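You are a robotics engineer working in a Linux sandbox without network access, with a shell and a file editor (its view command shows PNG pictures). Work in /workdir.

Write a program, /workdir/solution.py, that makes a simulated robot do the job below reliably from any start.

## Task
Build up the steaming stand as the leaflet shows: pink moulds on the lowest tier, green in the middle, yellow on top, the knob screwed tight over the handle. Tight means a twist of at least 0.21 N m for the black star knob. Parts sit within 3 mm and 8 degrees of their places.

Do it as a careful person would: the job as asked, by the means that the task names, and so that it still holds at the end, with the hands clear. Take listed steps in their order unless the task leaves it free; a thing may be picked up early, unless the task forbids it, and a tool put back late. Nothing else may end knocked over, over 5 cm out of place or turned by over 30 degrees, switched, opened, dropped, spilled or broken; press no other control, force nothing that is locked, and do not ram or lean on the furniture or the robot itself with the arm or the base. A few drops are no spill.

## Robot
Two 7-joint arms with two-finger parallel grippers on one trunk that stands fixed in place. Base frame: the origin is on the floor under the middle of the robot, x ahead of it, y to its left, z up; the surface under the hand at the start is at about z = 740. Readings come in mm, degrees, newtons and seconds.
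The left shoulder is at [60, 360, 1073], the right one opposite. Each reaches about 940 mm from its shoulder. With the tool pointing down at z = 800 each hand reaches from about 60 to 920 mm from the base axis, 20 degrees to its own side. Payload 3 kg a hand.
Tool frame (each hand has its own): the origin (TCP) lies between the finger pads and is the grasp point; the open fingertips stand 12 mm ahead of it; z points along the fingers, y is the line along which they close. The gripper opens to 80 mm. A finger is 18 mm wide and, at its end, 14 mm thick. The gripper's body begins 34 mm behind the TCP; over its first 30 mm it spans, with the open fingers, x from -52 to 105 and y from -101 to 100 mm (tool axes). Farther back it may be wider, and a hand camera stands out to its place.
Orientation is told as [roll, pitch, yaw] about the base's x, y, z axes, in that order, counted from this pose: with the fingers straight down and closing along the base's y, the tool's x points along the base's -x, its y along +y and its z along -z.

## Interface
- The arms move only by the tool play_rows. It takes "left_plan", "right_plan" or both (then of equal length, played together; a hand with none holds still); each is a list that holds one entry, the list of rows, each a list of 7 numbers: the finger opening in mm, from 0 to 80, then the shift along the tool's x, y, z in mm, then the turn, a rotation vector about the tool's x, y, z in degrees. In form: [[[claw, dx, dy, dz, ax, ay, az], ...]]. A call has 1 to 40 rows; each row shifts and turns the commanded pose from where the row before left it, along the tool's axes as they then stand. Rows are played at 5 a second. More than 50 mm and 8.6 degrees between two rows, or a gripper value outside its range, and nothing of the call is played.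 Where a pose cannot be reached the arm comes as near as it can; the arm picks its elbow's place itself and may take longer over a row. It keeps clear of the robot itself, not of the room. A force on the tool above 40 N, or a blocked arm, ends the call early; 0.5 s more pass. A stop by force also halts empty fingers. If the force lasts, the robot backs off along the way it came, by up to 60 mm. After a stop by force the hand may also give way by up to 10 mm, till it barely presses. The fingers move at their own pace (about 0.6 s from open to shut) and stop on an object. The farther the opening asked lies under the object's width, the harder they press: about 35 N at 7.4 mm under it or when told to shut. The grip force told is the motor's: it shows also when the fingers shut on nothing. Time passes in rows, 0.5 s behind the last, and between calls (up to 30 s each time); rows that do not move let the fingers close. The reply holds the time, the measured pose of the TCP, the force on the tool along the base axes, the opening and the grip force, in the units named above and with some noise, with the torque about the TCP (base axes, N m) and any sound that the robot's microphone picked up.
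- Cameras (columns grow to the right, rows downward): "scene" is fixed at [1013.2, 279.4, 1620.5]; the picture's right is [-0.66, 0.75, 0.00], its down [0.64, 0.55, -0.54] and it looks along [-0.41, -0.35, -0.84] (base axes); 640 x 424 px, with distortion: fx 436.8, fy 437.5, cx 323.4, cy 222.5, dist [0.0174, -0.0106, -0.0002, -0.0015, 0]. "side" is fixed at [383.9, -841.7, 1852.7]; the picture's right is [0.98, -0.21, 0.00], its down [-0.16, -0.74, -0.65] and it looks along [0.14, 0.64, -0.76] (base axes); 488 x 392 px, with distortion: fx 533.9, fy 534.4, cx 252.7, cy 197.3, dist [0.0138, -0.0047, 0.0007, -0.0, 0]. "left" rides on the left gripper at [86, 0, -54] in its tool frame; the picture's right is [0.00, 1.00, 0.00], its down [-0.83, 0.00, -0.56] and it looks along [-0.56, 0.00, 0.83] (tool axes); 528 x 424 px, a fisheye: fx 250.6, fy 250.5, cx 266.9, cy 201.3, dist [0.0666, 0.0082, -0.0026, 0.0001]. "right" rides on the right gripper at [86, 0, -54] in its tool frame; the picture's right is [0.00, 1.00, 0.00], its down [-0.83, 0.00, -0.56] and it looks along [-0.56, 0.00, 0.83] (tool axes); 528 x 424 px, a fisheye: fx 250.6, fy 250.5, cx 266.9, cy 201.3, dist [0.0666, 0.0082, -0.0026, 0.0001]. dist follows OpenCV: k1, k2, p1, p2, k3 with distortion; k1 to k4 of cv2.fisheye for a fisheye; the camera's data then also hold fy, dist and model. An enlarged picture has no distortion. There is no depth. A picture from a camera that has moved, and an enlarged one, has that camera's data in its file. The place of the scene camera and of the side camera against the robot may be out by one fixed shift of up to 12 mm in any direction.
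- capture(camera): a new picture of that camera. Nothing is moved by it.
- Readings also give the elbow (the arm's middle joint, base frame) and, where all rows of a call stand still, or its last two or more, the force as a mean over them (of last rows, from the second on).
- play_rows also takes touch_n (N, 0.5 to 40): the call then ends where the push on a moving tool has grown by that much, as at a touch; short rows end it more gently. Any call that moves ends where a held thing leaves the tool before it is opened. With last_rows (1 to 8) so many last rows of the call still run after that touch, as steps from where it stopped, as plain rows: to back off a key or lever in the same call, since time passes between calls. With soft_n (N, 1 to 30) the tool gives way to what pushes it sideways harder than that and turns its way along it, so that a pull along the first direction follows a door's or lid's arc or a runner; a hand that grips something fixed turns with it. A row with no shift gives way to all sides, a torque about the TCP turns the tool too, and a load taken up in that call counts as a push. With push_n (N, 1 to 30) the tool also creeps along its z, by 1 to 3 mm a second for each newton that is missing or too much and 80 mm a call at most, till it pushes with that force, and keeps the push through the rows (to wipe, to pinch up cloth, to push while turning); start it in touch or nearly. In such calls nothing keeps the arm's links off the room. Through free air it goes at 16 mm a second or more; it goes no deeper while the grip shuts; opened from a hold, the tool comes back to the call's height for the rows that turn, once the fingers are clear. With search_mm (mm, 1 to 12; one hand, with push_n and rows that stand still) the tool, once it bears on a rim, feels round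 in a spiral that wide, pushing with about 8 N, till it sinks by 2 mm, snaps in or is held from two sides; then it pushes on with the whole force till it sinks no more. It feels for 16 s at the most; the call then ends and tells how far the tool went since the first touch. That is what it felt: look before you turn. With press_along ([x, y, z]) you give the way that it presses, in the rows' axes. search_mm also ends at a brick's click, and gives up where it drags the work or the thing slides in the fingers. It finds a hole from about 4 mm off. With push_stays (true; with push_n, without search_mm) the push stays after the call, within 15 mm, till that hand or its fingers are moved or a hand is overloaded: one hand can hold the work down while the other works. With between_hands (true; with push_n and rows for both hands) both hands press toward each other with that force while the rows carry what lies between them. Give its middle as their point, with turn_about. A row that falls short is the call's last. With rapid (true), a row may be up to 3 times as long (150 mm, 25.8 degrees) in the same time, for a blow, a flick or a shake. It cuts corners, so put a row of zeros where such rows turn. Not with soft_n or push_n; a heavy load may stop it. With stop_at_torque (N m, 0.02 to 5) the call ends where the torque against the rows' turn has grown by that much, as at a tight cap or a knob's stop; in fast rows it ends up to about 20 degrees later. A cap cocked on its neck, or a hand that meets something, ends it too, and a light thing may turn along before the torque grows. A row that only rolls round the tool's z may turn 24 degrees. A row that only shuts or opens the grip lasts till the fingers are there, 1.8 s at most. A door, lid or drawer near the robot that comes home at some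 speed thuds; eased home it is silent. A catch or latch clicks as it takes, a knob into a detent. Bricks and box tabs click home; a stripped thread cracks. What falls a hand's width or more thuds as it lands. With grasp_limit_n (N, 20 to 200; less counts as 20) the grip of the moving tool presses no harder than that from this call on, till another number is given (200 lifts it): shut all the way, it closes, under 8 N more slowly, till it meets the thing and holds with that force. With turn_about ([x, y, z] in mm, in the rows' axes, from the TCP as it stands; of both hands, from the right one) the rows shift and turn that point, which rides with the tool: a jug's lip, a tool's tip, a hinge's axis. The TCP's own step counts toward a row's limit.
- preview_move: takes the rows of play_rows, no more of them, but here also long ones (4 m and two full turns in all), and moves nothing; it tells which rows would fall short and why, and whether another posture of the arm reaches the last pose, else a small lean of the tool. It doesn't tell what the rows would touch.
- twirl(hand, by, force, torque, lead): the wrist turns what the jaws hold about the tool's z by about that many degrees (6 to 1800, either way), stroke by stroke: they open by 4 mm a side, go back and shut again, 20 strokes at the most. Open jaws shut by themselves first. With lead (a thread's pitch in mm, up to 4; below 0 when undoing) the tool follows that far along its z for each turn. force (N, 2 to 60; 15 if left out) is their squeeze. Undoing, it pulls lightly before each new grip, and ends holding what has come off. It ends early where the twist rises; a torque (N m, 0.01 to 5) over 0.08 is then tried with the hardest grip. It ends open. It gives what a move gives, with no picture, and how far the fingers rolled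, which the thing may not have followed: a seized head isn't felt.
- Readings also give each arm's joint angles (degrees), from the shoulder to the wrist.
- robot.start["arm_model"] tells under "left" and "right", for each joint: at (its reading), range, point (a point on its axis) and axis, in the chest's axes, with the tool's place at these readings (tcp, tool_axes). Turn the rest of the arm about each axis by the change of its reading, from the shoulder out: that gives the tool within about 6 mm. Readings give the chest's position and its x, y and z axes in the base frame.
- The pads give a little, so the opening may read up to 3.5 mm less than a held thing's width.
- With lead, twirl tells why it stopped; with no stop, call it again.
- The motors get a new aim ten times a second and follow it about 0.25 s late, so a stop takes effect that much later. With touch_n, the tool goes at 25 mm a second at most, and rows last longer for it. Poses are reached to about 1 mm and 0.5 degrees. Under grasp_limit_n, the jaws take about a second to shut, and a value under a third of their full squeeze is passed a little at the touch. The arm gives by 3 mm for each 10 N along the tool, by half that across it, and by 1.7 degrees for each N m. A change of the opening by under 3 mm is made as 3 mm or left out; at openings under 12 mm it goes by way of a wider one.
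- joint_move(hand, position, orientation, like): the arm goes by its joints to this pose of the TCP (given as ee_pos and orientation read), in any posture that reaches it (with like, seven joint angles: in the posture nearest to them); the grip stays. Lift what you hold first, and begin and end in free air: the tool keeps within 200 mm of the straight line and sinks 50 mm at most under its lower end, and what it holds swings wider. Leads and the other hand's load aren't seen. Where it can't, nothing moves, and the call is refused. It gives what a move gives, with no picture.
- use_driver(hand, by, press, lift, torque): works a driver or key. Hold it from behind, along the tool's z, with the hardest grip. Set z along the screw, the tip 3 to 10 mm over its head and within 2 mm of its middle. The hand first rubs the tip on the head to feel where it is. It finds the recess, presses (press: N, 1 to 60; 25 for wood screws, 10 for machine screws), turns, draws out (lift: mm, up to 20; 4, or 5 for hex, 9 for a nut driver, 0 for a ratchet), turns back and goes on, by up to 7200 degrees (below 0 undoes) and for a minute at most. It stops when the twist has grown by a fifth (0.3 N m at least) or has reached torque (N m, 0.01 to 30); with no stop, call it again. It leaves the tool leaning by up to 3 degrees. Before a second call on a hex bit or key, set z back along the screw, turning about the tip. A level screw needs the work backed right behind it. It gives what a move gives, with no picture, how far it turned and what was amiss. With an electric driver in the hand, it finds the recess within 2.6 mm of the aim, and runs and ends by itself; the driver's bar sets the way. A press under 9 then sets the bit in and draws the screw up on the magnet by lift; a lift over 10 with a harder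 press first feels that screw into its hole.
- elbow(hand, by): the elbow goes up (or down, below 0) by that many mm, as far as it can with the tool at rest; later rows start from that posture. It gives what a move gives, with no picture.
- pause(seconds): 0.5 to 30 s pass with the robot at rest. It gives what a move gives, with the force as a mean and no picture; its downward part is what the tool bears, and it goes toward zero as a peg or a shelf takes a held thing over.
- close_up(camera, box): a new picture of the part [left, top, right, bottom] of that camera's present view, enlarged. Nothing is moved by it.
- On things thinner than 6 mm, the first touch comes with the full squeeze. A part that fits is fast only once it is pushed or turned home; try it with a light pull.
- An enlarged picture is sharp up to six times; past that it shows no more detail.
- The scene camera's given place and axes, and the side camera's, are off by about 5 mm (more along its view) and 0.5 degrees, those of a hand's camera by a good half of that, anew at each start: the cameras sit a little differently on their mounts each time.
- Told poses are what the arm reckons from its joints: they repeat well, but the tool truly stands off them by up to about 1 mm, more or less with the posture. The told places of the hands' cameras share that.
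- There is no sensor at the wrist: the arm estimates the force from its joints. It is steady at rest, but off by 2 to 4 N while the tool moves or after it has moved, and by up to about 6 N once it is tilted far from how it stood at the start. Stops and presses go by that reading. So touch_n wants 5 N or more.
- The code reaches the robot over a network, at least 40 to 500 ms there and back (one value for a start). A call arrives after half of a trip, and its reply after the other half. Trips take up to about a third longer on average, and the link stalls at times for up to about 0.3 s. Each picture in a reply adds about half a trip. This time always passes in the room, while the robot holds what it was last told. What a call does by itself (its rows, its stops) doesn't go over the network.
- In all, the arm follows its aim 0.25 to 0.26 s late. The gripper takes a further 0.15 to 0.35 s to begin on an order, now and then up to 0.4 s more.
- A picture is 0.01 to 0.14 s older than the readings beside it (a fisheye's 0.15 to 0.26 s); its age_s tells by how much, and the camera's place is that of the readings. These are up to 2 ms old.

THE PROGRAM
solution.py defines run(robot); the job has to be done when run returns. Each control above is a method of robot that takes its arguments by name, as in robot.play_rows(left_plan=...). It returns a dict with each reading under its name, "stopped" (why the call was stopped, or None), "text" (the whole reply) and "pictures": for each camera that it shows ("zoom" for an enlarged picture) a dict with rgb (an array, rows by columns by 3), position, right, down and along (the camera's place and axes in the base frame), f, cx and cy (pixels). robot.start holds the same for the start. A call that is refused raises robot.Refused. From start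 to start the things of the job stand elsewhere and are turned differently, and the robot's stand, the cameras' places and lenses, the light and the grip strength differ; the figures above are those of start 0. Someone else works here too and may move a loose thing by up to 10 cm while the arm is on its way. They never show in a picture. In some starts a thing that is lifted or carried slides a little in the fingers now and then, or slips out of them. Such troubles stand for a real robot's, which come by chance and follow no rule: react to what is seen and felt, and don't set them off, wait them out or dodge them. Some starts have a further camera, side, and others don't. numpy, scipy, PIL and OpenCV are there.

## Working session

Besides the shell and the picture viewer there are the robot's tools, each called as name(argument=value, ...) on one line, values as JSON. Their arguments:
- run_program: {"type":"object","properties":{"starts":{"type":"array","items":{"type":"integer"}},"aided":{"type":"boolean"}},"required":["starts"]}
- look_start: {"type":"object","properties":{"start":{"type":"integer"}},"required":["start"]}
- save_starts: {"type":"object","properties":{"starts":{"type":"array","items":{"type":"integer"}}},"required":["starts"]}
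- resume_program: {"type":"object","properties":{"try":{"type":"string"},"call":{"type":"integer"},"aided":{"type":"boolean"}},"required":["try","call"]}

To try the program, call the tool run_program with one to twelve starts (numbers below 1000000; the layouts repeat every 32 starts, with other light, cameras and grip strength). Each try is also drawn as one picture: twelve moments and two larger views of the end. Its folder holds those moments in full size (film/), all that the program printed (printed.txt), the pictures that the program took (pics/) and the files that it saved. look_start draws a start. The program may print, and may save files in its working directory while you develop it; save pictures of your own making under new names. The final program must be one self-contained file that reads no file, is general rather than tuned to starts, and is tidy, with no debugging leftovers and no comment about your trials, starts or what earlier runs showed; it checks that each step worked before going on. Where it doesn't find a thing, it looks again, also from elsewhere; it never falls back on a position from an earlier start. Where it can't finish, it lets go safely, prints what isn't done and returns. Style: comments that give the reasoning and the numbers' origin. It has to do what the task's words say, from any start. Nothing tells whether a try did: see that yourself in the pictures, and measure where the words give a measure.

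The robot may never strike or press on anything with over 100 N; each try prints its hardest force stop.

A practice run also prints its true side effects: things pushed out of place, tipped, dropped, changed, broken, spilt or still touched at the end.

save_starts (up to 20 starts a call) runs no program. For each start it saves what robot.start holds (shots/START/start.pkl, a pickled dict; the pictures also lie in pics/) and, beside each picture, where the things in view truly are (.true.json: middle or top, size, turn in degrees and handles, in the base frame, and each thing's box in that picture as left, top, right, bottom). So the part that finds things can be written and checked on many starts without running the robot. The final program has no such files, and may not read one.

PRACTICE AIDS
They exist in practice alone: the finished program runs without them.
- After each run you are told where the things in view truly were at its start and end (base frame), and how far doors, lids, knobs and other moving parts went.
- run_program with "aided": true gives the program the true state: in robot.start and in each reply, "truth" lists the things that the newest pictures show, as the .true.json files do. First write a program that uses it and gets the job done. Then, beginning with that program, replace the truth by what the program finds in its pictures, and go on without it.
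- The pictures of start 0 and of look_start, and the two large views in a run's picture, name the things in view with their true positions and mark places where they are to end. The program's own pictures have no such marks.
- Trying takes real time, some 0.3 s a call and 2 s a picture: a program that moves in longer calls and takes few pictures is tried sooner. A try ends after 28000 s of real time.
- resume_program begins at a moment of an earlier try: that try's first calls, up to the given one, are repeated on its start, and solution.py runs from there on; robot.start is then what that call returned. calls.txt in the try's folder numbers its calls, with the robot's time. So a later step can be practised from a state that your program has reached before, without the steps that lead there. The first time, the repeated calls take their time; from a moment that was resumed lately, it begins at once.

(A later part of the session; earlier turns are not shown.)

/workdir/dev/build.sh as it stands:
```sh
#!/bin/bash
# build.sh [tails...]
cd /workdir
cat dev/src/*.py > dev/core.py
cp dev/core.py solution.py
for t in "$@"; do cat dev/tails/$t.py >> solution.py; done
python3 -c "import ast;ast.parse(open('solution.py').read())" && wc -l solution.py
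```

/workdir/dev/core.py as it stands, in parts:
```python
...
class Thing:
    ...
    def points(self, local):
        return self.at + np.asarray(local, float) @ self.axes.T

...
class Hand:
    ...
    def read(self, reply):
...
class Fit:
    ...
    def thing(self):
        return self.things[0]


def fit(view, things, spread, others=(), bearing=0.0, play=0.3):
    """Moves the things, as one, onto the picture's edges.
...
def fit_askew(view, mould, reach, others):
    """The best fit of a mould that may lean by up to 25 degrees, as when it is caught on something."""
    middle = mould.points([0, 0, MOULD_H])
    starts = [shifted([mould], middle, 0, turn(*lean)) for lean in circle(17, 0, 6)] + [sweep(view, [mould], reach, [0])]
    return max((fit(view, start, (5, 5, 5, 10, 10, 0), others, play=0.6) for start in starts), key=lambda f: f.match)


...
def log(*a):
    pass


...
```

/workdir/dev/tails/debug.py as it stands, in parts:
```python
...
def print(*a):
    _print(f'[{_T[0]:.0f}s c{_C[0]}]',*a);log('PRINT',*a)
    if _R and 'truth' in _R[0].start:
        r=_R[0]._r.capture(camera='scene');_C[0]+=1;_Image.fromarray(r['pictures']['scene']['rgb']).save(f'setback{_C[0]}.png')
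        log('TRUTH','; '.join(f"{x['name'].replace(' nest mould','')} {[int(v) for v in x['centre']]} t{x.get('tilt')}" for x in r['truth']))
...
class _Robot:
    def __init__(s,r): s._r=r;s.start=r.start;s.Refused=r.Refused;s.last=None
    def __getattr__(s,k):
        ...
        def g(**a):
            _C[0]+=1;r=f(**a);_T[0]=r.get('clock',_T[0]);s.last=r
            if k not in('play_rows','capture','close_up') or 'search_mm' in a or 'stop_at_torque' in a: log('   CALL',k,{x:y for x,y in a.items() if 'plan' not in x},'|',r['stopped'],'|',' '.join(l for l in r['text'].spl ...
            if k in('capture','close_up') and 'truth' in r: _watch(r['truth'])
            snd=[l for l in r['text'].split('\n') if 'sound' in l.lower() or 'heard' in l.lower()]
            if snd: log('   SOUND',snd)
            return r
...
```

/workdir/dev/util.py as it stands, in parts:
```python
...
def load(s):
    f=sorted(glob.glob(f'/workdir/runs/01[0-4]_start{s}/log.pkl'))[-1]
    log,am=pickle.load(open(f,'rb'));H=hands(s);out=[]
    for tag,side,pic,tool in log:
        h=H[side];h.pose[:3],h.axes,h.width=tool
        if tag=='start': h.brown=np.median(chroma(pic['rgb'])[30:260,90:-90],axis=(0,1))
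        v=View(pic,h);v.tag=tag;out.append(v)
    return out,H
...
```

```bash
cd /workdir; cat $(ls -d runs/* | tail -1)/exp.txt | sed 's/z821,//g; s/z837,//g'
```

```text
drop 2 off [-0.64 -0.74  2.53]
   lower T1:t0,d0 g1:t0,d0 g2:t0,d0 g3:z824,t1,d0
   OPEN  T1:t0,d0 g1:t0,d0 g2:t0,d0 g3:t0,d0
   rise  T1:t0,d0 g1:t0,d0 g2:t0,d0 g3:t0,d0
   lift  T1:t1,d-1 g1:t1,d0 g2:t1,d0 g3:t0,d0
drop 4 off [-0.23 -0.68  4.26]
   lower T1:t1,d0 g1:t1,d0 g2:t1,d0 g3:z827,t0,d0
   OPEN  T1:t0,d0 g1:t0,d0 g2:t0,d0 g3:t0,d0
   rise  T1:t0,d0 g1:t0,d0 g2:t0,d0 g3:t0,d0
   lift  T1:t0,d0 g1:t0,d0 g2:t0,d0 g3:t0,d0
drop 4 off [ 0.26 -0.06  3.98]
   lower T1:t0,d0 g1:t0,d0 g2:t0,d0 g3:z826,t1,d0
   OPEN  T1:t0,d0 g1:t0,d0 g2:t0,d0 g3:t0,d0
   rise  T1:t0,d0 g1:t0,d0 g2:t0,d0 g3:t0,d0
   lift  T1:t0,d0 g1:t0,d-1 g2:t0,d0 g3:t1,d0
drop 4 off [ 0.65 -0.2   3.76]
   lower T1:t0,d0 g1:t0,d0 g2:t0,d0 g3:z826,t0,d0
   OPEN  T1:t0,d0 g1:t0,d0 g2:t0,d0 g3:t0,d0
   rise  T1:t0,d0 g1:t0,d0 g2:t0,d0 g3:t0,d0
   lift  T1:t0,d0 g1:t0,d0 g2:t0,d0 g3:t0,d0
drop 5.5 off [-0.43 -0.29  6.11]
   lower T1:t0,d0 g1:t0,d0 g2:t0,d0 g3:z829,t0,d0
   OPEN  T1:t0,d-7 g1:t0,d-2 g2:z827,t23,d-6 g3:t0,d2
   rise  T1:t0,d0 g1:t0,d0 g2:z827,t23,d0 g3:t0,d0
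   lift  T1:t1,d5 g1:t1,d3 g2:z826,t23,d12 g3:z838,t0,d2
drop 5.5 off [0.01 0.5  6.22]
   lower T1:t1,d0 g1:t1,d0 g2:z826,t23,d0 g3:z828,t0,d0
   OPEN  T1:t0,d-4 g1:t0,d3 g2:z827,t20,d-6 g3:t0,d1
   rise  T1:t0,d0 g1:t0,d0 g2:z827,t20,d0 g3:t0,d0
   lift  T1:t0,d3 g1:t0,d2 g2:z827,t20,d1 g3:t0,d0
drop 5.5 off [ 0.31 -0.39  5.46]
   lower T1:t0,d0 g1:t0,d0 g2:z827,t20,d0 g3:z827,t1,d0
   OPEN  T1:t0,d0 g1:t0,d0 g2:z827,t20,d0 g3:t0,d0
   rise  T1:t0,d0 g1:t0,d0 g2:z827,t20,d0 g3:t0,d0
   lift  T1:t0,d-1 g1:t0,d-1 g2:z827,t20,d-1 g3:t0,d0
drop 7.5 off [0.1  0.28 7.64]
   lower T1:t0,d0 g1:t0,d0 g2:z827,t20,d0 g3:z829,t0,d0
   OPEN  T1:t0,d0 g1:t0,d0 g2:z827,t20,d0 g3:t0,d0
   rise  T1:t0,d0 g1:t0,d0 g2:z827,t20,d0 g3:t0,d0
   lift  T1:t0,d0 g1:t0,d0 g2:z827,t20,d0 g3:t0,d0
drop 7.5 off [0.18 0.34 7.21]
   lower T1:t0,d0 g1:t0,d0 g2:z827,t20,d0 g3:z828,t0,d0
   OPEN  T1:t0,d0 g1:t0,d0 g2:z827,t20,d0 g3:t0,d0
   rise  T1:t0,d0 g1:t0,d0 g2:z827,t20,d0 g3:t0,d0
   lift  T1:t0,d-2 g1:t0,d2 g2:z827,t18,d-2 g3:z836,t1,d0
slip
slip
slip
slip
slip
slip
slip
slip
slip
slip
slip
slip
slip
slip
slip
slip
slip
slip
slip
slip
slip
slip
slip
slip
slip
slip
slip
slip
slip
slip
slip
slip
slip
slip
slip
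slip
slip
slip
slip
slip
slip
slip
slip
slip
slip
slip
slip
slip
slip
slip
slip
slip
slip
slip
slip
slip
slip
slip
slip
slip
slip
slip
slip
slip
slip
slip
slip
slip
slip
slip
slip
slip
slip
slip
slip
slip
slip
slip
slip
slip
slip
slip
slip
slip
slip
slip
slip
slip
slip
slip
slip
slip
slip
slip
slip
slip
slip
slip
slip
slip
slip
slip
slip
slip
slip
slip
slip
slip
slip
slip
slip
slip
slip
slip
slip
slip
slip
slip
slip
slip
slip
slip
slip
slip
slip
slip
slip
slip
slip
slip
slip
slip
slip
slip
slip
slip
slip
slip
slip
slip
slip
slip
slip
slip
slip
slip
slip
slip
slip
slip
slip
slip
slip
slip
slip
slip
slip
slip
slip
slip
slip
slip
slip
slip
slip
slip
slip
slip
slip
slip
slip
slip
slip
slip
slip
slip
slip
slip
slip
slip
slip
slip
slip
slip
slip
slip
slip
slip
slip
slip
slip
slip
slip
slip
slip
slip
slip
slip
slip
slip
slip
slip
slip
slip
slip
slip
slip
slip
slip
slip
slip
slip
slip
slip
slip
slip
slip
slip
slip
slip
slip
slip
slip
slip
slip
slip
slip
slip
slip
slip
slip
slip
slip
slip
slip
slip
slip
slip
slip
slip
slip
slip
slip
slip
slip
slip
slip
slip
slip
slip
slip
slip
slip
slip
slip
slip
slip
slip
slip
slip
slip
slip
slip
slip
slip
slip
slip
slip
slip
slip
slip
slip
slip
slip
slip
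slip
slip
slip
slip
slip
slip
slip
slip
slip
slip
slip
slip
slip
slip
slip
slip
slip
slip
slip
slip
slip
slip
slip
slip
slip
slip
slip
slip
slip
slip
slip
slip
slip
slip
slip
slip
slip
slip
slip
slip
slip
slip
slip
slip
slip
slip
slip
slip
slip
slip
slip
slip
slip
slip
slip
slip
slip
slip
slip
slip
slip
slip
slip
slip
slip
slip
slip
slip
slip
slip
slip
slip
slip
slip
slip
slip
slip
slip
slip
slip
slip
slip
slip
slip
slip
slip
slip
slip
slip
slip
slip
slip
slip
slip
slip
slip
slip
slip
slip
slip
slip
slip
slip
slip
slip
slip
slip
slip
slip
slip
slip
slip
slip
slip
slip
slip
slip
slip
slip
slip
slip
slip
slip
slip
slip
slip
slip
slip
slip
slip
slip
slip
slip
slip
slip
slip
slip
slip
slip
slip
slip
slip
slip
slip
slip
slip
slip
slip
slip
slip
slip
slip
slip
slip
slip
slip
slip
slip
slip
slip
slip
slip
slip
slip
slip
slip
slip
slip
slip
slip
slip
slip
slip
slip
slip
slip
slip
slip
slip
slip
slip
slip
slip
slip
slip
slip
slip
slip
slip
slip
slip
slip
slip
slip
slip
slip
slip
slip
slip
slip
slip
slip
slip
slip
slip
slip
slip
slip
slip
slip
slip
slip
slip
slip
slip
slip
slip
slip
slip
slip
slip
slip
slip
slip
slip
slip
slip
slip
slip
slip
slip
slip
slip
slip
slip
slip
slip
slip
slip
slip
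slip
slip
slip
slip
slip
slip
slip
slip
slip
slip
slip
slip
slip
slip
slip
slip
slip
slip
slip
slip
slip
slip
slip
slip
slip
slip
slip
slip
slip
slip
slip
slip
slip
slip
slip
slip
slip
slip
slip
slip
slip
slip
slip
slip
slip
slip
slip
slip
slip
slip
slip
slip
slip
slip
slip
slip
slip
slip
slip
slip
slip
slip
slip
slip
slip
slip
slip
slip
slip
slip
slip
slip
slip
slip
slip
slip
slip
slip
slip
slip
slip
slip
slip
slip
slip
slip
slip
slip
slip
slip
slip
slip
slip
slip
slip
slip
slip
slip
slip
slip
slip
slip
slip
slip
slip
slip
slip
slip
slip
slip
slip
slip
slip
slip
slip
slip
slip
slip
slip
slip
slip
slip
slip
slip
slip
slip
slip
slip
slip
slip
slip
slip
slip
slip
slip
slip
slip
slip
slip
slip
slip
slip
slip
slip
slip
slip
slip
slip
slip
slip
slip
slip
slip
slip
slip
slip
slip
slip
slip
slip
slip
slip
slip
slip
slip
slip
slip
slip
slip
slip
slip
slip
slip
slip
slip
slip
slip
slip
slip
slip
slip
slip
slip
slip
slip
slip
slip
slip
slip
slip
slip
slip
slip
slip
slip
slip
slip
slip
slip
slip
slip
slip
slip
slip
slip
slip
slip
slip
slip
slip
slip
slip
slip
slip
slip
slip
slip
slip
slip
slip
slip
slip
slip
slip
slip
slip
slip
slip
slip
slip
slip
slip
slip
slip
slip
slip
slip
slip
slip
slip
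slip
slip
slip
slip
slip
slip
slip
slip
slip
slip
slip
slip
slip
slip
slip
slip
slip
slip
slip
slip
slip
slip
slip
slip
slip
slip
slip
slip
slip
slip
slip
slip
slip
slip
slip
slip
slip
slip
slip
slip
slip
slip
slip
slip
slip
slip
slip
slip
slip
slip
slip
slip
slip
slip
slip
slip
slip
slip
slip
slip
slip
slip
slip
slip
slip
slip
slip
slip
slip
slip
slip
slip
slip
slip
slip
slip
slip
slip
slip
slip
slip
slip
slip
slip
slip
slip
slip
slip
slip
slip
slip
slip
slip
slip
slip
slip
slip
slip
slip
slip
slip
slip
slip
slip
slip
slip
slip
slip
slip
slip
slip
slip
slip
slip
slip
slip
slip
slip
slip
slip
slip
slip
slip
slip
slip
slip
slip
slip
slip
slip
slip
slip
slip
slip
slip
slip
slip
slip
slip
slip
slip
slip
slip
slip
slip
slip
slip
slip
slip
slip
slip
slip
slip
slip
slip
slip
slip
slip
slip
slip
slip
slip
slip
slip
slip
slip
slip
slip
slip
slip
slip
slip
slip
slip
slip
slip
slip
slip
slip
slip
slip
slip
slip
slip
slip
slip
slip
slip
slip
slip
slip
slip
slip
slip
slip
slip
slip
slip
slip
slip
slip
slip
slip
slip
slip
slip
slip
slip
slip
slip
slip
slip
slip
slip
slip
slip
slip
slip
slip
slip
slip
slip
slip
slip
slip
slip
slip
slip
slip
slip
slip
slip
slip
slip
slip
slip
slip
slip
slip
slip
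slip
slip
slip
slip
slip
slip
slip
slip
slip
slip
slip
slip
slip
slip
slip
slip
slip
slip
slip
slip
slip
slip
slip
slip
slip
slip
slip
slip
slip
slip
slip
slip
slip
slip
slip
slip
slip
slip
slip
slip
slip
slip
slip
slip
slip
slip
slip
slip
slip
slip
slip
slip
slip
slip
slip
slip
slip
slip
slip
slip
slip
slip
slip
slip
slip
slip
slip
slip
slip
slip
slip
slip
slip
slip
slip
slip
slip
slip
slip
slip
slip
slip
slip
slip
slip
slip
slip
slip
slip
slip
slip
slip
slip
slip
slip
slip
slip
slip
slip
slip
slip
slip
slip
slip
slip
slip
slip
slip
slip
slip
slip
slip
slip
slip
slip
slip
slip
slip
slip
slip
slip
slip
slip
slip
slip
slip
slip
slip
slip
slip
slip
slip
slip
slip
slip
slip
slip
slip
slip
slip
slip
slip
slip
slip
slip
slip
slip
slip
slip
slip
slip
slip
slip
slip
slip
slip
slip
slip
slip
slip
slip
slip
slip
slip
slip
slip
slip
slip
slip
slip
slip
slip
slip
slip
slip
slip
slip
slip
slip
slip
slip
slip
slip
slip
slip
slip
slip
slip
slip
slip
slip
slip
slip
slip
slip
slip
slip
slip
slip
slip
slip
slip
slip
slip
slip
slip
slip
slip
slip
slip
slip
slip
slip
slip
slip
slip
slip
slip
slip
slip
slip
slip
slip
slip
slip
slip
slip
slip
slip
slip
slip
slip
slip
slip
slip
slip
slip
slip
slip
slip
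slip
slip
slip
slip
slip
slip
slip
slip
slip
slip
slip
slip
slip
slip
slip
slip
slip
slip
slip
slip
slip
slip
slip
slip
slip
slip
slip
slip
slip
slip
slip
slip
slip
slip
slip
slip
slip
slip
slip
slip
slip
slip
slip
slip
slip
slip
slip
slip
slip
slip
slip
slip
slip
slip
slip
slip
slip
slip
slip
slip
slip
slip
slip
slip
slip
slip
slip
slip
slip
slip
slip
slip
slip
slip
slip
slip
slip
slip
slip
slip
slip
slip
slip
slip
slip
slip
slip
slip
slip
slip
slip
slip
slip
slip
slip
slip
slip
slip
slip
slip
slip
slip
slip
slip
slip
slip
slip
slip
slip
slip
slip
slip
slip
slip
slip
slip
slip
slip
slip
slip
slip
slip
slip
slip
slip
slip
slip
slip
slip
slip
slip
slip
slip
slip
slip
slip
slip
slip
slip
slip
slip
slip
slip
slip
slip
slip
slip
slip
slip
slip
slip
slip
slip
slip
slip
slip
slip
slip
slip
slip
slip
slip
slip
slip
slip
slip
slip
slip
slip
slip
slip
slip
slip
slip
slip
slip
slip
slip
slip
slip
slip
slip
slip
slip
slip
slip
slip
slip
slip
slip
slip
slip
slip
slip
slip
slip
slip
slip
slip
slip
slip
slip
slip
slip
slip
slip
slip
slip
slip
slip
slip
slip
slip
slip
slip
slip
slip
slip
slip
slip
slip
slip
slip
slip
slip
slip
slip
slip
slip
slip
slip
slip
slip
slip
slip
slip
slip
slip
slip
slip
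slip
slip
slip
slip
slip
slip
slip
slip
slip
slip
slip
slip
slip
slip
slip
slip
slip
slip
slip
slip
slip
slip
slip
slip
slip
slip
slip
slip
slip
slip
slip
slip
slip
slip
slip
slip
slip
slip
slip
slip
slip
slip
slip
slip
slip
slip
slip
slip
slip
slip
slip
slip
slip
slip
slip
slip
slip
slip
slip
slip
slip
slip
slip
slip
slip
slip
slip
slip
slip
slip
slip
slip
slip
slip
slip
slip
slip
slip
slip
slip
slip
slip
slip
slip
slip
slip
slip
slip
slip
slip
slip
slip
slip
slip
slip
slip
slip
slip
slip
slip
slip
slip
slip
slip
slip
slip
slip
slip
slip
slip
slip
slip
slip
slip
slip
slip
slip
slip
slip
slip
slip
slip
slip
slip
slip
slip
slip
slip
slip
slip
slip
slip
slip
slip
slip
slip
slip
slip
slip
slip
slip
slip
slip
slip
slip
slip
slip
slip
slip
slip
slip
slip
slip
slip
slip
slip
slip
slip
slip
slip
slip
slip
slip
slip
slip
slip
slip
slip
slip
slip
slip
slip
slip
slip
slip
slip
slip
slip
slip
slip
slip
slip
slip
slip
slip
slip
slip
slip
slip
slip
slip
slip
slip
slip
slip
slip
slip
slip
slip
slip
slip
slip
slip
slip
slip
slip
slip
slip
slip
slip
slip
slip
slip
slip
slip
slip
slip
slip
slip
slip
slip
slip
slip
slip
slip
slip
slip
slip
slip
slip
slip
slip
slip
slip
slip
slip
slip
slip
slip
slip
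slip
slip
slip
slip
slip
slip
slip
slip
slip
slip
slip
slip
slip
slip
slip
slip
slip
slip
slip
slip
slip
slip
slip
slip
slip
slip
slip
slip
slip
slip
slip
slip
slip
slip
slip
slip
slip
slip
slip
slip
slip
slip
slip
slip
slip
slip
slip
slip
slip
slip
slip
slip
slip
slip
slip
slip
slip
slip
slip
slip
slip
slip
slip
slip
slip
slip
slip
slip
slip
slip
slip
slip
slip
slip
slip
slip
slip
slip
slip
slip
slip
slip
slip
slip
slip
slip
slip
slip
slip
slip
slip
slip
slip
slip
slip
slip
slip
slip
slip
slip
slip
slip
slip
slip
slip
slip
slip
slip
slip
slip
slip
slip
slip
slip
slip
slip
slip
slip
slip
slip
slip
slip
slip
slip
slip
slip
slip
slip
slip
slip
slip
slip
slip
slip
slip
slip
slip
slip
slip
slip
slip
slip
slip
slip
slip
slip
slip
slip
slip
slip
slip
slip
slip
slip
slip
slip
slip
slip
slip
slip
slip
slip
slip
slip
slip
slip
slip
slip
slip
slip
slip
slip
slip
slip
slip
slip
slip
slip
slip
slip
slip
slip
slip
slip
slip
slip
slip
slip
slip
slip
slip
slip
slip
slip
slip
slip
slip
slip
slip
slip
slip
slip
slip
slip
slip
slip
slip
slip
slip
slip
slip
slip
slip
slip
slip
slip
slip
slip
slip
slip
slip
slip
slip
slip
slip
slip
slip
slip
slip
slip
slip
slip
slip
slip
slip
slip
slip
slip
slip
slip
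slip
slip
slip
slip
slip
slip
slip
slip
slip
slip
slip
slip
slip
slip
slip
slip
slip
slip
slip
slip
slip
slip
slip
slip
slip
slip
slip
slip
slip
slip
slip
slip
slip
slip
slip
slip
slip
slip
slip
slip
slip
slip
slip
slip
slip
slip
slip
slip
slip
slip
slip
slip
slip
slip
slip
slip
slip
slip
slip
slip
slip
slip
slip
slip
slip
slip
slip
slip
slip
slip
slip
slip
slip
slip
slip
slip
slip
slip
slip
slip
slip
slip
slip
slip
slip
slip
slip
slip
slip
slip
slip
slip
slip
slip
slip
slip
slip
slip
slip
slip
slip
slip
slip
slip
slip
slip
slip
slip
slip
slip
slip
slip
slip
slip
slip
slip
slip
slip
slip
slip
slip
slip
slip
slip
slip
slip
slip
slip
slip
slip
slip
slip
slip
slip
slip
slip
slip
slip
slip
slip
slip
slip
slip
slip
slip
slip
slip
slip
slip
slip
slip
slip
slip
slip
slip
slip
slip
slip
slip
slip
slip
slip
slip
slip
slip
slip
slip
slip
slip
slip
slip
slip
slip
slip
slip
slip
slip
slip
slip
slip
slip
slip
slip
slip
slip
slip
slip
slip
slip
slip
slip
slip
slip
slip
slip
slip
slip
slip
slip
slip
slip
slip
slip
slip
slip
slip
slip
slip
slip
slip
slip
slip
slip
slip
slip
slip
slip
slip
slip
slip
slip
slip
slip
slip
slip
slip
slip
slip
slip
slip
slip
slip
slip
slip
slip
slip
slip
slip
slip
slip
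slip
slip
slip
slip
slip
slip
slip
slip
slip
slip
slip
slip
slip
slip
slip
slip
slip
slip
slip
slip
slip
slip
slip
slip
slip
slip
slip
slip
slip
slip
slip
slip
slip
slip
slip
slip
slip
slip
slip
slip
slip
slip
slip
slip
slip
slip
slip
slip
slip
slip
slip
slip
slip
slip
slip
slip
slip
slip
slip
slip
slip
slip
slip
slip
slip
slip
slip
slip
slip
slip
slip
slip
slip
slip
slip
slip
slip
slip
slip
slip
slip
slip
slip
slip
slip
slip
slip
slip
slip
slip
slip
slip
slip
slip
slip
slip
slip
slip
slip
slip
slip
slip
slip
slip
slip
slip
slip
slip
slip
slip
slip
slip
slip
slip
slip
slip
slip
slip
slip
slip
slip
slip
slip
slip
slip
slip
slip
slip
slip
slip
slip
slip
slip
slip
slip
slip
slip
slip
slip
slip
slip
slip
slip
slip
slip
slip
slip
slip
slip
slip
slip
slip
slip
slip
slip
slip
slip
slip
slip
slip
slip
slip
slip
slip
slip
slip
slip
slip
slip
slip
slip
slip
slip
slip
slip
slip
slip
slip
slip
slip
slip
slip
slip
slip
slip
slip
slip
slip
slip
slip
slip
slip
slip
slip
slip
slip
slip
slip
slip
slip
slip
slip
slip
slip
slip
slip
slip
slip
slip
slip
slip
slip
slip
slip
slip
slip
slip
slip
slip
slip
slip
slip
slip
slip
slip
slip
slip
slip
slip
slip
slip
slip
slip
slip
slip
slip
slip
slip
slip
slip
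slip
slip
slip
slip
slip
slip
slip
slip
slip
slip
slip
slip
slip
slip
slip
slip
slip
slip
slip
slip
slip
slip
slip
slip
slip
slip
slip
slip
slip
slip
slip
slip
slip
slip
slip
slip
slip
slip
slip
slip
slip
slip
slip
slip
slip
slip
slip
slip
slip
slip
slip
slip
slip
slip
slip
slip
slip
slip
slip
slip
slip
slip
slip
slip
slip
slip
slip
slip
slip
slip
slip
slip
slip
slip
slip
slip
slip
slip
slip
slip
slip
slip
slip
slip
slip
slip
slip
slip
slip
slip
slip
slip
slip
slip
slip
slip
slip
slip
slip
slip
slip
slip
slip
slip
slip
slip
slip
slip
slip
slip
slip
slip
slip
slip
slip
slip
slip
slip
slip
slip
slip
slip
slip
slip
slip
slip
slip
slip
slip
slip
slip
slip
slip
slip
slip
slip
slip
slip
slip
slip
slip
slip
slip
slip
slip
slip
slip
slip
slip
slip
slip
slip
slip
slip
slip
slip
slip
slip
slip
slip
slip
slip
slip
slip
slip
slip
slip
slip
slip
slip
slip
slip
slip
slip
slip
slip
slip
slip
slip
slip
slip
slip
slip
slip
slip
slip
slip
slip
slip
slip
slip
slip
slip
slip
slip
slip
slip
slip
slip
slip
slip
slip
slip
slip
slip
slip
slip
slip
slip
slip
slip
slip
slip
slip
slip
slip
slip
slip
slip
slip
slip
slip
slip
slip
slip
slip
slip
slip
slip
slip
slip
slip
slip
slip
slip
slip
slip
slip
slip
slip
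slip
slip
slip
slip
slip
slip
slip
slip
slip
slip
slip
slip
slip
slip
slip
slip
slip
slip
slip
slip
slip
slip
slip
slip
slip
slip
slip
slip
slip
slip
slip
slip
slip
slip
slip
slip
slip
slip
slip
slip
slip
slip
slip
slip
slip
slip
slip
slip
slip
slip
slip
slip
slip
slip
slip
slip
slip
slip
slip
slip
slip
slip
slip
slip
slip
slip
slip
slip
slip
slip
slip
slip
slip
slip
slip
slip
slip
slip
slip
slip
slip
slip
slip
slip
slip
slip
slip
slip
slip
slip
slip
slip
slip
slip
slip
slip
slip
slip
slip
slip
slip
slip
slip
slip
slip
slip
slip
slip
slip
slip
slip
slip
slip
slip
slip
slip
slip
slip
slip
slip
slip
slip
slip
slip
slip
slip
slip
slip
slip
slip
slip
slip
slip
slip
slip
slip
slip
slip
slip
slip
slip
slip
slip
slip
slip
slip
slip
slip
slip
slip
slip
slip
slip
slip
slip
slip
slip
slip
slip
slip
slip
slip
slip
slip
slip
slip
slip
slip
slip
slip
slip
slip
slip
slip
slip
slip
slip
slip
slip
slip
slip
slip
slip
slip
slip
slip
slip
slip
slip
slip
slip
slip
slip
slip
slip
slip
slip
slip
slip
slip
slip
slip
slip
slip
slip
slip
slip
slip
slip
slip
slip
slip
slip
slip
slip
slip
slip
slip
slip
slip
slip
slip
slip
slip
slip
slip
slip
slip
slip
slip
slip
slip
slip
slip
slip
slip
slip
slip
slip
slip
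slip
slip
slip
slip
slip
slip
slip
slip
slip
slip
slip
slip
slip
slip
slip
slip
slip
slip
slip
slip
slip
slip
slip
slip
slip
slip
slip
slip
slip
slip
slip
slip
slip
slip
slip
slip
slip
slip
slip
slip
slip
slip
slip
slip
slip
slip
slip
slip
slip
slip
slip
slip
slip
slip
slip
slip
slip
slip
slip
slip
slip
slip
slip
slip
slip
slip
slip
slip
slip
slip
slip
slip
slip
slip
slip
slip
slip
slip
slip
slip
slip
slip
slip
slip
slip
slip
slip
slip
slip
slip
slip
slip
slip
slip
slip
slip
slip
slip
slip
slip
slip
slip
slip
slip
slip
slip
slip
slip
slip
slip
slip
slip
slip
slip
slip
slip
slip
slip
slip
slip
slip
slip
slip
slip
slip
slip
slip
slip
slip
slip
slip
slip
slip
slip
slip
slip
slip
slip
slip
slip
slip
slip
slip
slip
slip
slip
slip
slip
slip
slip
slip
slip
slip
slip
slip
slip
slip
slip
slip
slip
slip
slip
slip
slip
slip
slip
slip
slip
slip
slip
slip
slip
slip
slip
slip
slip
slip
slip
slip
slip
slip
slip
slip
slip
slip
slip
slip
slip
slip
slip
slip
slip
slip
slip
slip
slip
slip
slip
slip
slip
slip
slip
slip
slip
slip
slip
slip
slip
slip
slip
slip
slip
slip
slip
slip
slip
slip
slip
slip
slip
slip
slip
slip
slip
slip
slip
slip
slip
slip
slip
slip
slip
slip
slip
slip
slip
slip
slip
slip
slip
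slip
slip
slip
slip
slip
slip
slip
slip
slip
slip
slip
slip
slip
slip
slip
slip
slip
slip
slip
slip
slip
slip
slip
slip
slip
slip
slip
slip
slip
slip
slip
slip
slip
slip
slip
slip
slip
slip
slip
slip
slip
slip
slip
slip
slip
slip
slip
slip
slip
slip
slip
slip
slip
slip
slip
slip
slip
slip
slip
slip
slip
slip
slip
slip
slip
slip
slip
slip
slip
slip
slip
slip
slip
slip
slip
slip
slip
slip
slip
slip
slip
slip
slip
slip
slip
slip
slip
slip
slip
slip
slip
slip
slip
slip
slip
slip
slip
slip
slip
slip
slip
slip
slip
slip
slip
slip
slip
slip
slip
slip
slip
slip
slip
slip
slip
slip
slip
slip
slip
slip
slip
slip
slip
slip
slip
slip
slip
slip
slip
slip
slip
slip
slip
slip
slip
slip
slip
slip
slip
slip
slip
slip
slip
slip
slip
slip
slip
slip
slip
slip
slip
slip
slip
slip
slip
slip
slip
slip
slip
slip
slip
slip
slip
slip
slip
slip
slip
slip
slip
slip
slip
slip
slip
slip
slip
slip
slip
slip
slip
slip
slip
slip
slip
slip
slip
slip
slip
slip
slip
slip
slip
slip
slip
slip
slip
slip
slip
slip
slip
slip
slip
slip
slip
slip
slip
slip
slip
slip
slip
slip
slip
slip
slip
slip
slip
slip
slip
slip
slip
slip
slip
slip
slip
slip
slip
slip
slip
slip
slip
slip
slip
slip
slip
slip
slip
slip
slip
slip
slip
slip
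slip
slip
slip
slip
slip
slip
slip
slip
slip
slip
slip
slip
slip
slip
slip
slip
slip
slip
slip
slip
slip
slip
slip
slip
slip
slip
slip
slip
slip
slip
slip
slip
slip
slip
slip
slip
slip
slip
slip
slip
slip
slip
slip
slip
slip
slip
slip
slip
slip
slip
slip
slip
slip
slip
slip
slip
slip
slip
slip
slip
slip
slip
slip
slip
slip
slip
slip
slip
slip
slip
slip
slip
slip
slip
slip
slip
slip
slip
slip
slip
slip
slip
slip
slip
slip
slip
slip
slip
slip
slip
slip
slip
slip
slip
slip
slip
slip
slip
slip
slip
slip
slip
slip
slip
slip
slip
slip
slip
slip
slip
slip
slip
slip
slip
slip
slip
slip
slip
slip
slip
slip
slip
slip
slip
slip
slip
slip
slip
slip
slip
slip
slip
slip
slip
slip
slip
slip
slip
slip
slip
slip
slip
slip
slip
slip
slip
slip
slip
slip
slip
slip
slip
slip
slip
slip
slip
slip
slip
slip
slip
slip
slip
slip
```

```bash
cd /workdir; du -sh runs/034_start5; rm -rf runs/034_start5/pics runs/034_start5/log.txt runs/034_start5/exp.txt; df -h /workdir | tail -1
python3 - <<'EOF'
p='dev/tails/debug.py';s=open(p).read()
s=s.replace("""            _C[0]+=1;r=f(**a);""","""            s.n+=1
            if s.n>1000 or _time.time()-s.t0>1500: raise SystemExit('guard: too long')
            _C[0]+=1;r=f(**a);""")
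s=s.replace("s.last=None","s.last=None;s.n=0;s.t0=_time.time()")
open(p,'w').write(s)
EOF
for r in 8 9 27; do echo == $r; grep -B9 "PRINT Setback: a .* does not sit" runs/032_start$r/log.txt | grep "seated\|WATCH" | cut -c1-150 | head -8; done; echo; grep -h -A12 "== slide_on" runs/032_start*/log.txt | grep "^left\|fit" | cut -c1-150 | head -40; grep -h "^on \|^left " runs/032_start*/log.txt | head -40
```

```text
100M	runs/034_start5
/dev/vda        252G  6.4G   75G   8% /
== 8
seated green 0.65 1.0 1.0 0.71
   WATCH c198 BAD base [723. -23.] -88.0 g2:dz15 t136 dyaw-83 | g0:dz0 t0 dyaw-14 | tier:z837 t0 y0
seated green 0.27 1.0 0.55 4.06
seated green 0.54 1.0 1.0 1.89
seated green 0.83 1.0 1.0 0.94
   WATCH c354 BAD base [723. -23.] -88.0 g3:dz9 t180 dyaw0 | g0:dz6 t22 dyaw0 | tier:z837 t0 y-6
seated green 0.55 1.0 1.0 3.26
seated green 0.97 1.0 1.0 0.43
== 9
seated green 0.61 1.0 0.97 1.49
seated yellow 0.99 1.0 1.0 0.05
   WATCH c306 BAD base [712. -16.] -83.0 tier:z837 t0 y-7 | tier:z883 t0 y0 | y1:dz6 t18 dyaw0
seated yellow 1.0 1.0 1.0 0.08
seated yellow 0.58 0.94 0.78 4.3
seated yellow 0.62 1.0 1.0 2.26
seated yellow 1.0 1.0 0.89 0.31
   WATCH c377 BAD base [712. -16.] -83.0 tier:z837 t0 y-4 | g0:dz6 t22 dyaw0 | g3:dz5 t16 dyaw0 | g1:dz6 t28 dyaw0 | tier:z883 t0 y-5 | y0:dz5 t21 dya
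== 27
seated green 0.7 1.0 1.0 0.79
seated yellow 0.7 1.0 1.0 0.51
seated yellow 0.97 1.0 1.0 0.74
   WATCH c348 BAD base [734. -42.] -84.0 tier:z837 t0 y6 | tier:z883 t0 y-3 | y2:dz5 t16 dyaw0
seated yellow 1.0 1.0 1.0 0.24
seated yellow 0.4 1.0 1.0 3.11

fit 80 right tier 1 m 0.88 s 0.69 at [686.21  -3.61 946.65] yaw 9.2 lean 0.03 d [-0.5  -0.06  0.25]
fit 81 right tier 1 m 0.88 s 0.69 at [686.21  -3.61 946.65] yaw 9.21 lean 0.03 d [-0.5  -0.06  0.25]
fit 82 right post 1 m 0.85 s 0.88 at [733.09 -42.03 740.  ] yaw 4.26 lean 0.0 d [-0.2 -0.8 -0. ]
left 0 4.25
fit 160 right tier 1 m 0.85 s 0.71 at [686.6  -4.1 947. ] yaw 95.59 lean 0.07 d [ 0.21 -0.14  0.  ]
fit 161 right tier 1 m 0.85 s 0.71 at [686.59  -4.07 947.06] yaw 95.56 lean 0.07 d [ 0.19 -0.11  0.06]
fit 162 right post 1 m 0.79 s 0.89 at [733.12 -42.04 740.  ] yaw 5.84 lean 0.0 d [ 0.24  0.01 -0.  ]
left 0 3.8
fit 312 left handle 1 m 0.63 s 0.88 at [689.52 -16.94 943.2 ] yaw 10.16 lean 0.94 d [-0.84  0.08 -3.  ]
fit 313 left handle 1 m 0.74 s 0.88 at [690.88 -16.88 945.19] yaw 10.05 lean 1.28 d [ 0.52  0.14 -1.01]
fit 314 left post 1 m 0.93 s 0.92 at [733.39 -42.51 740.  ] yaw 5.03 lean 0.0 d [ 0.74 -0.77 -0.  ]
left 0 4.62
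fit 91 left tier 1 m 0.8 s 0.67 at [665.55 -18.17 946.87] yaw 11.41 lean 0.54 d [ 0.14  0.19 -0.33]
fit 92 left tier 1 m 0.8 s 0.67 at [665.55 -18.17 946.86] yaw 11.41 lean 0.55 d [ 0.14  0.19 -0.34]
fit 93 left post 1 m 0.93 s 0.89 at [699.07  30.95 740.  ] yaw 11.28 lean 0.0 d [-0.24 -0.87 -0.  ]
left 0 107.06
left 0.7 5.06
fit 222 right tier 1 m 0.86 s 0.7 at [665.11 -18.   947.32] yaw 101.24 lean 0.21 d [-0.11  0.78 -0.29]
fit 223 right tier 1 m 0.86 s 0.71 at [665.11 -18.   947.32] yaw 101.25 lean 0.21 d [-0.11  0.77 -0.29]
fit 224 right post 1 m 0.84 s 0.89 at [698.81  31.61 740.  ] yaw 13.24 lean 0.0 d [-0.06  1.42 -0.  ]
left 0 4.21
fit 88 right tier 1 m 0.8 s 0.69 at [683.7  -70.46 947.35] yaw 92.47 lean 0.14 d [-0.21 -0.98  0.45]
fit 89 right tier 1 m 0.8 s 0.69 at [683.72 -70.44 947.36] yaw 92.47 lean 0.13 d [-0.2  -0.96  0.46]
fit 90 right post 1 m 0.89 s 0.89 at [724.33 -24.47 740.  ] yaw 2.01 lean 0.0 d [-0.31 -0.33 -0.  ]
left 0 3.75
fit 378 right tier 1 m 0.78 s 0.65 at [674.45 -60.78 942.72] yaw -92.92 lean 0.27 d [ 0.81  0.15 -3.68]
fit 379 right tier 1 m 0.76 s 0.65 at [674.45 -60.79 942.69] yaw -92.91 lean 0.25 d [ 0.82  0.14 -3.7 ]
fit 380 right post 1 m 0.23 s 0.89 at [719.14 -19.54 740.  ] yaw -5.06 lean 0.0 d [-0.94  1.8  -0.  ]
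fit 381 right tier 5 m 0.44 s 0.65 at [723.92 -23.35 814.  ] yaw 88.34 lean 1.59 d [2.12 1.44 0.  ]
fit 401 left tier 1 m 0.79 s 0.67 at [768.87  17.4  947.58] yaw -4.81 lean 0.48 d [-1.12  1.38 -0.22]
fit 402 left tier 1 m 0.79 s 0.67 at [768.87  17.42 947.59] yaw -4.82 lean 0.5 d [-1.12  1.4  -0.21]
fit 403 left post 1 m 0.79 s 0.89 at [721.41 -20.54 740.  ] yaw -2.85 lean 0.0 d [-2.37  2.71 -0.  ]
left 0 4.67
fit 86 right tier 1 m 0.87 s 0.68 at [759.92 -51.8  948.89] yaw 96.47 lean 0.31 d [0.4  0.59 0.4 ]
fit 87 right tier 1 m 0.87 s 0.68 at [759.93 -51.8  948.9 ] yaw 96.48 lean 0.32 d [0.41 0.59 0.41]
fit 88 right post 1 m 0.84 s 0.89 at [711.52 -14.78 740.  ] yaw 6.97 lean 0.0 d [-1.04  1.04 -0.  ]
left 0 3.5
fit 184 right tier 1 m 0.89 s 0.69 at [663.45  23.43 947.61] yaw -83.39 lean 0.19 d [-0.53  0.46  0.72]
fit 185 right tier 1 m 0.89 s 0.7 at [663.43  23.41 947.61] yaw -83.38 lean 0.16 d [-0.56  0.44  0.72]
fit 186 right post 1 m 0.78 s 0.89 at [711.92 -15.71 740.  ] yaw 6.96 lean 0.0 d [-0.1  -0.62 -0.  ]
left 0 4.25
on 0.87 [ 0.39 -0.51  0.59] 0.33 2.15
left 0 3.8
on 0.75 [-0.01 -0.07  0.43] 0.21 -0.36
left 0 4.62
on 0.77 [ 0.42 -0.12 -0.05] 1.8 0.13
left 0 107.06
left 0.7 5.06
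on 0.81 [1.05 0.2  0.19] 0.26 -0.94
left 0 4.21
on 0.74 [-0.07 -0.73  0.13] 0.05 0.14
left 0 3.75
on 0.79 [ 0.67 -0.23  0.7 ] 0.14 -0.09
left 0 4.67
on 0.82 [-0.27 -0.29  0.25] 0.18 0.23
left 0 3.5
on 0.76 [-0.17 -0.89  0.5 ] 0.27 -0.14
left 0 4.51
on 0.76 [-0.26  0.15  0.73] 0.12 -0.1
left 0 3.52
on 0.75 [-1.7  -0.61 -4.42] 0.71 -0.54
left 0 7.76
on 0.98 [ 0.8   1.59 -0.16] 0.28 -34.79
```

```bash
cd /workdir; cat dev/replay.py | head -40; cat > dev/t_seated.py <<'EOF'
import sys,re;sys.path.insert(0,'/workdir/dev')
import core,pickle,glob
from core import *
from replay import load
core.log=lambda *a:None
rows=[]
for d in sys.argv[1:]:
    L=open(d+'/log.txt').read().split('\n');W=None;grp=None
    for i,l in enumerate(L):
        if 'WATCH' in l: W=l
        m=re.match(r'fit (\d+) \w+ tier',l)
        if m: grp=int(m[1])
        if l.startswith('seated'):
            n=int(L[i-1].split()[1]);view,things,spread,others,b=load(f'{d}/fit{n:03d}.pkl')
            mould=things[0]
            if mould.colour=='pink' and n%3: continue
            m=re.search(r'base \[\s*(\S+)\s+(\S+?)\s*\] (\S+)',W);c=np.array([float(m[1]),float(m[2])]);by=float(m[3])
            v=mould.at[:2]-c;q=int((np.degrees(np.arctan2(v[1],v[0]))-by)%360//90)
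            t=re.search(rf'{mould.colour[0]}{q}:dz(\S+) t(\d+)',W);bad=bool(t and (abs(float(t[1]))>2.5 or int(t[2])>6))
            level=fit(view,[mould],(3,3,0,0,0,0),others,play=0.6)
            l2=fit(view,[mould],(3,3,1.5,1.5,1.5,0),others,play=0.6)
            a=fit_askew(view,mould,8,others)
            ray=view.eye-mould.at
            rows.append((bad,d[-8:],n,t[0] if t else '',level.match,np.linalg.norm(level.thing.at-mould.at),l2.match,np.hypot(*(l2.thing.at-mould.at)[:2]),l2.thing.at[2]-mould.at[2],a.match,a.thing.lean,a.thing.points([0,0,13])[2]-mould.at[2]-13,np.degrees(np.arctan2(np.hypot(*ray[:2]),ray[2])),ray[2],level.sight))
for r in sorted(rows,key=lambda r:(r[0],r[6])):
    if r[0] or r[6]<0.9: print('BAD' if r[0] else 'ok ',r[1],r[2],f'{r[3]:14s} level {r[4]:.2f} off {r[5]:.1f} | rock {r[6]:.2f} off {r[7]:.1f} dz {r[8]:.1f} | free {r[9]:.2f} lean {r[10]:.0f} dz {r[11]:.1f} | ang {r[12]:.0f} h {r[13]:.0f} s {r[14]:.2f}')
print(len(rows),sum(r[0] for r in rows),'max off ok',max(r[7] for r in rows if not r[0]))
EOF
dev/build.sh debug; timeout 500 python3 dev/t_seated.py runs/032_start* 2>&1 | head -80
```

```text
import sys,pickle,numpy as np,cv2
sys.path.insert(0,'/workdir/dev')
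from core import *
import core
np.set_printoptions(suppress=True,precision=2,linewidth=170)
class H: pass
def replay(path):
    pic,tool,side,mount,bias,brown,things,spread,others,bearing=pickle.load(open(path,'rb'))
    h=H();h.side=side;h.mount=mount;h.bias=bias;h.brown=brown;h.pose=np.r_[tool[0],0,0];h.axes=tool[1];h.width=tool[2]
    v=View(pic,h)
    return v,[Thing(*t) for t in things],spread,[Thing(*t) for t in others],bearing
def over(v,things,others=None,scale=2,box=None,text='',pts=None):
    im=(255*(v.rgb/255.)**0.6).astype(np.uint8)
    im=cv2.resize(im,None,fx=scale,fy=scale,interpolation=cv2.INTER_CUBIC)
    P=v.outline(things,others)[0] if pts is None else pts
    for u,w in (v.project(P)+0.5)*scale-0.5:
        if abs(u)<5000 and abs(w)<5000: cv2.circle(im,(int(u*8),int(w*8)),10,(0,255,255),-1,cv2.LINE_AA,3)
    if box is not None:
        l,t,r,b=[int(x*scale) for x in box];im=im[t:b,l:r].copy()
    cv2.putText(im,text,(4,18),0,0.55,(255,255,0),1,cv2.LINE_AA)
    return im
def save(ims,path='/workdir/view/a.png',cols=3):
    from PIL import Image
    h=max(i.shape[0] for i in ims);w=max(i.shape[1] for i in ims)
    rows=(len(ims)+cols-1)//cols
    out=np.zeros((rows*h,min(cols,len(ims))*w,3),np.uint8)
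    for k,i in enumerate(ims): out[k//cols*h:k//cols*h+i.shape[0],k%cols*w:k%cols*w+i.shape[1]]=i
    Image.fromarray(out).save(path)
1633 solution.py
Traceback (most recent call last):
  File "/workdir/dev/t_seated.py", line 4, in <module>
    from replay import load
ImportError: cannot import name 'load' from 'replay' (/workdir/dev/replay.py)
```

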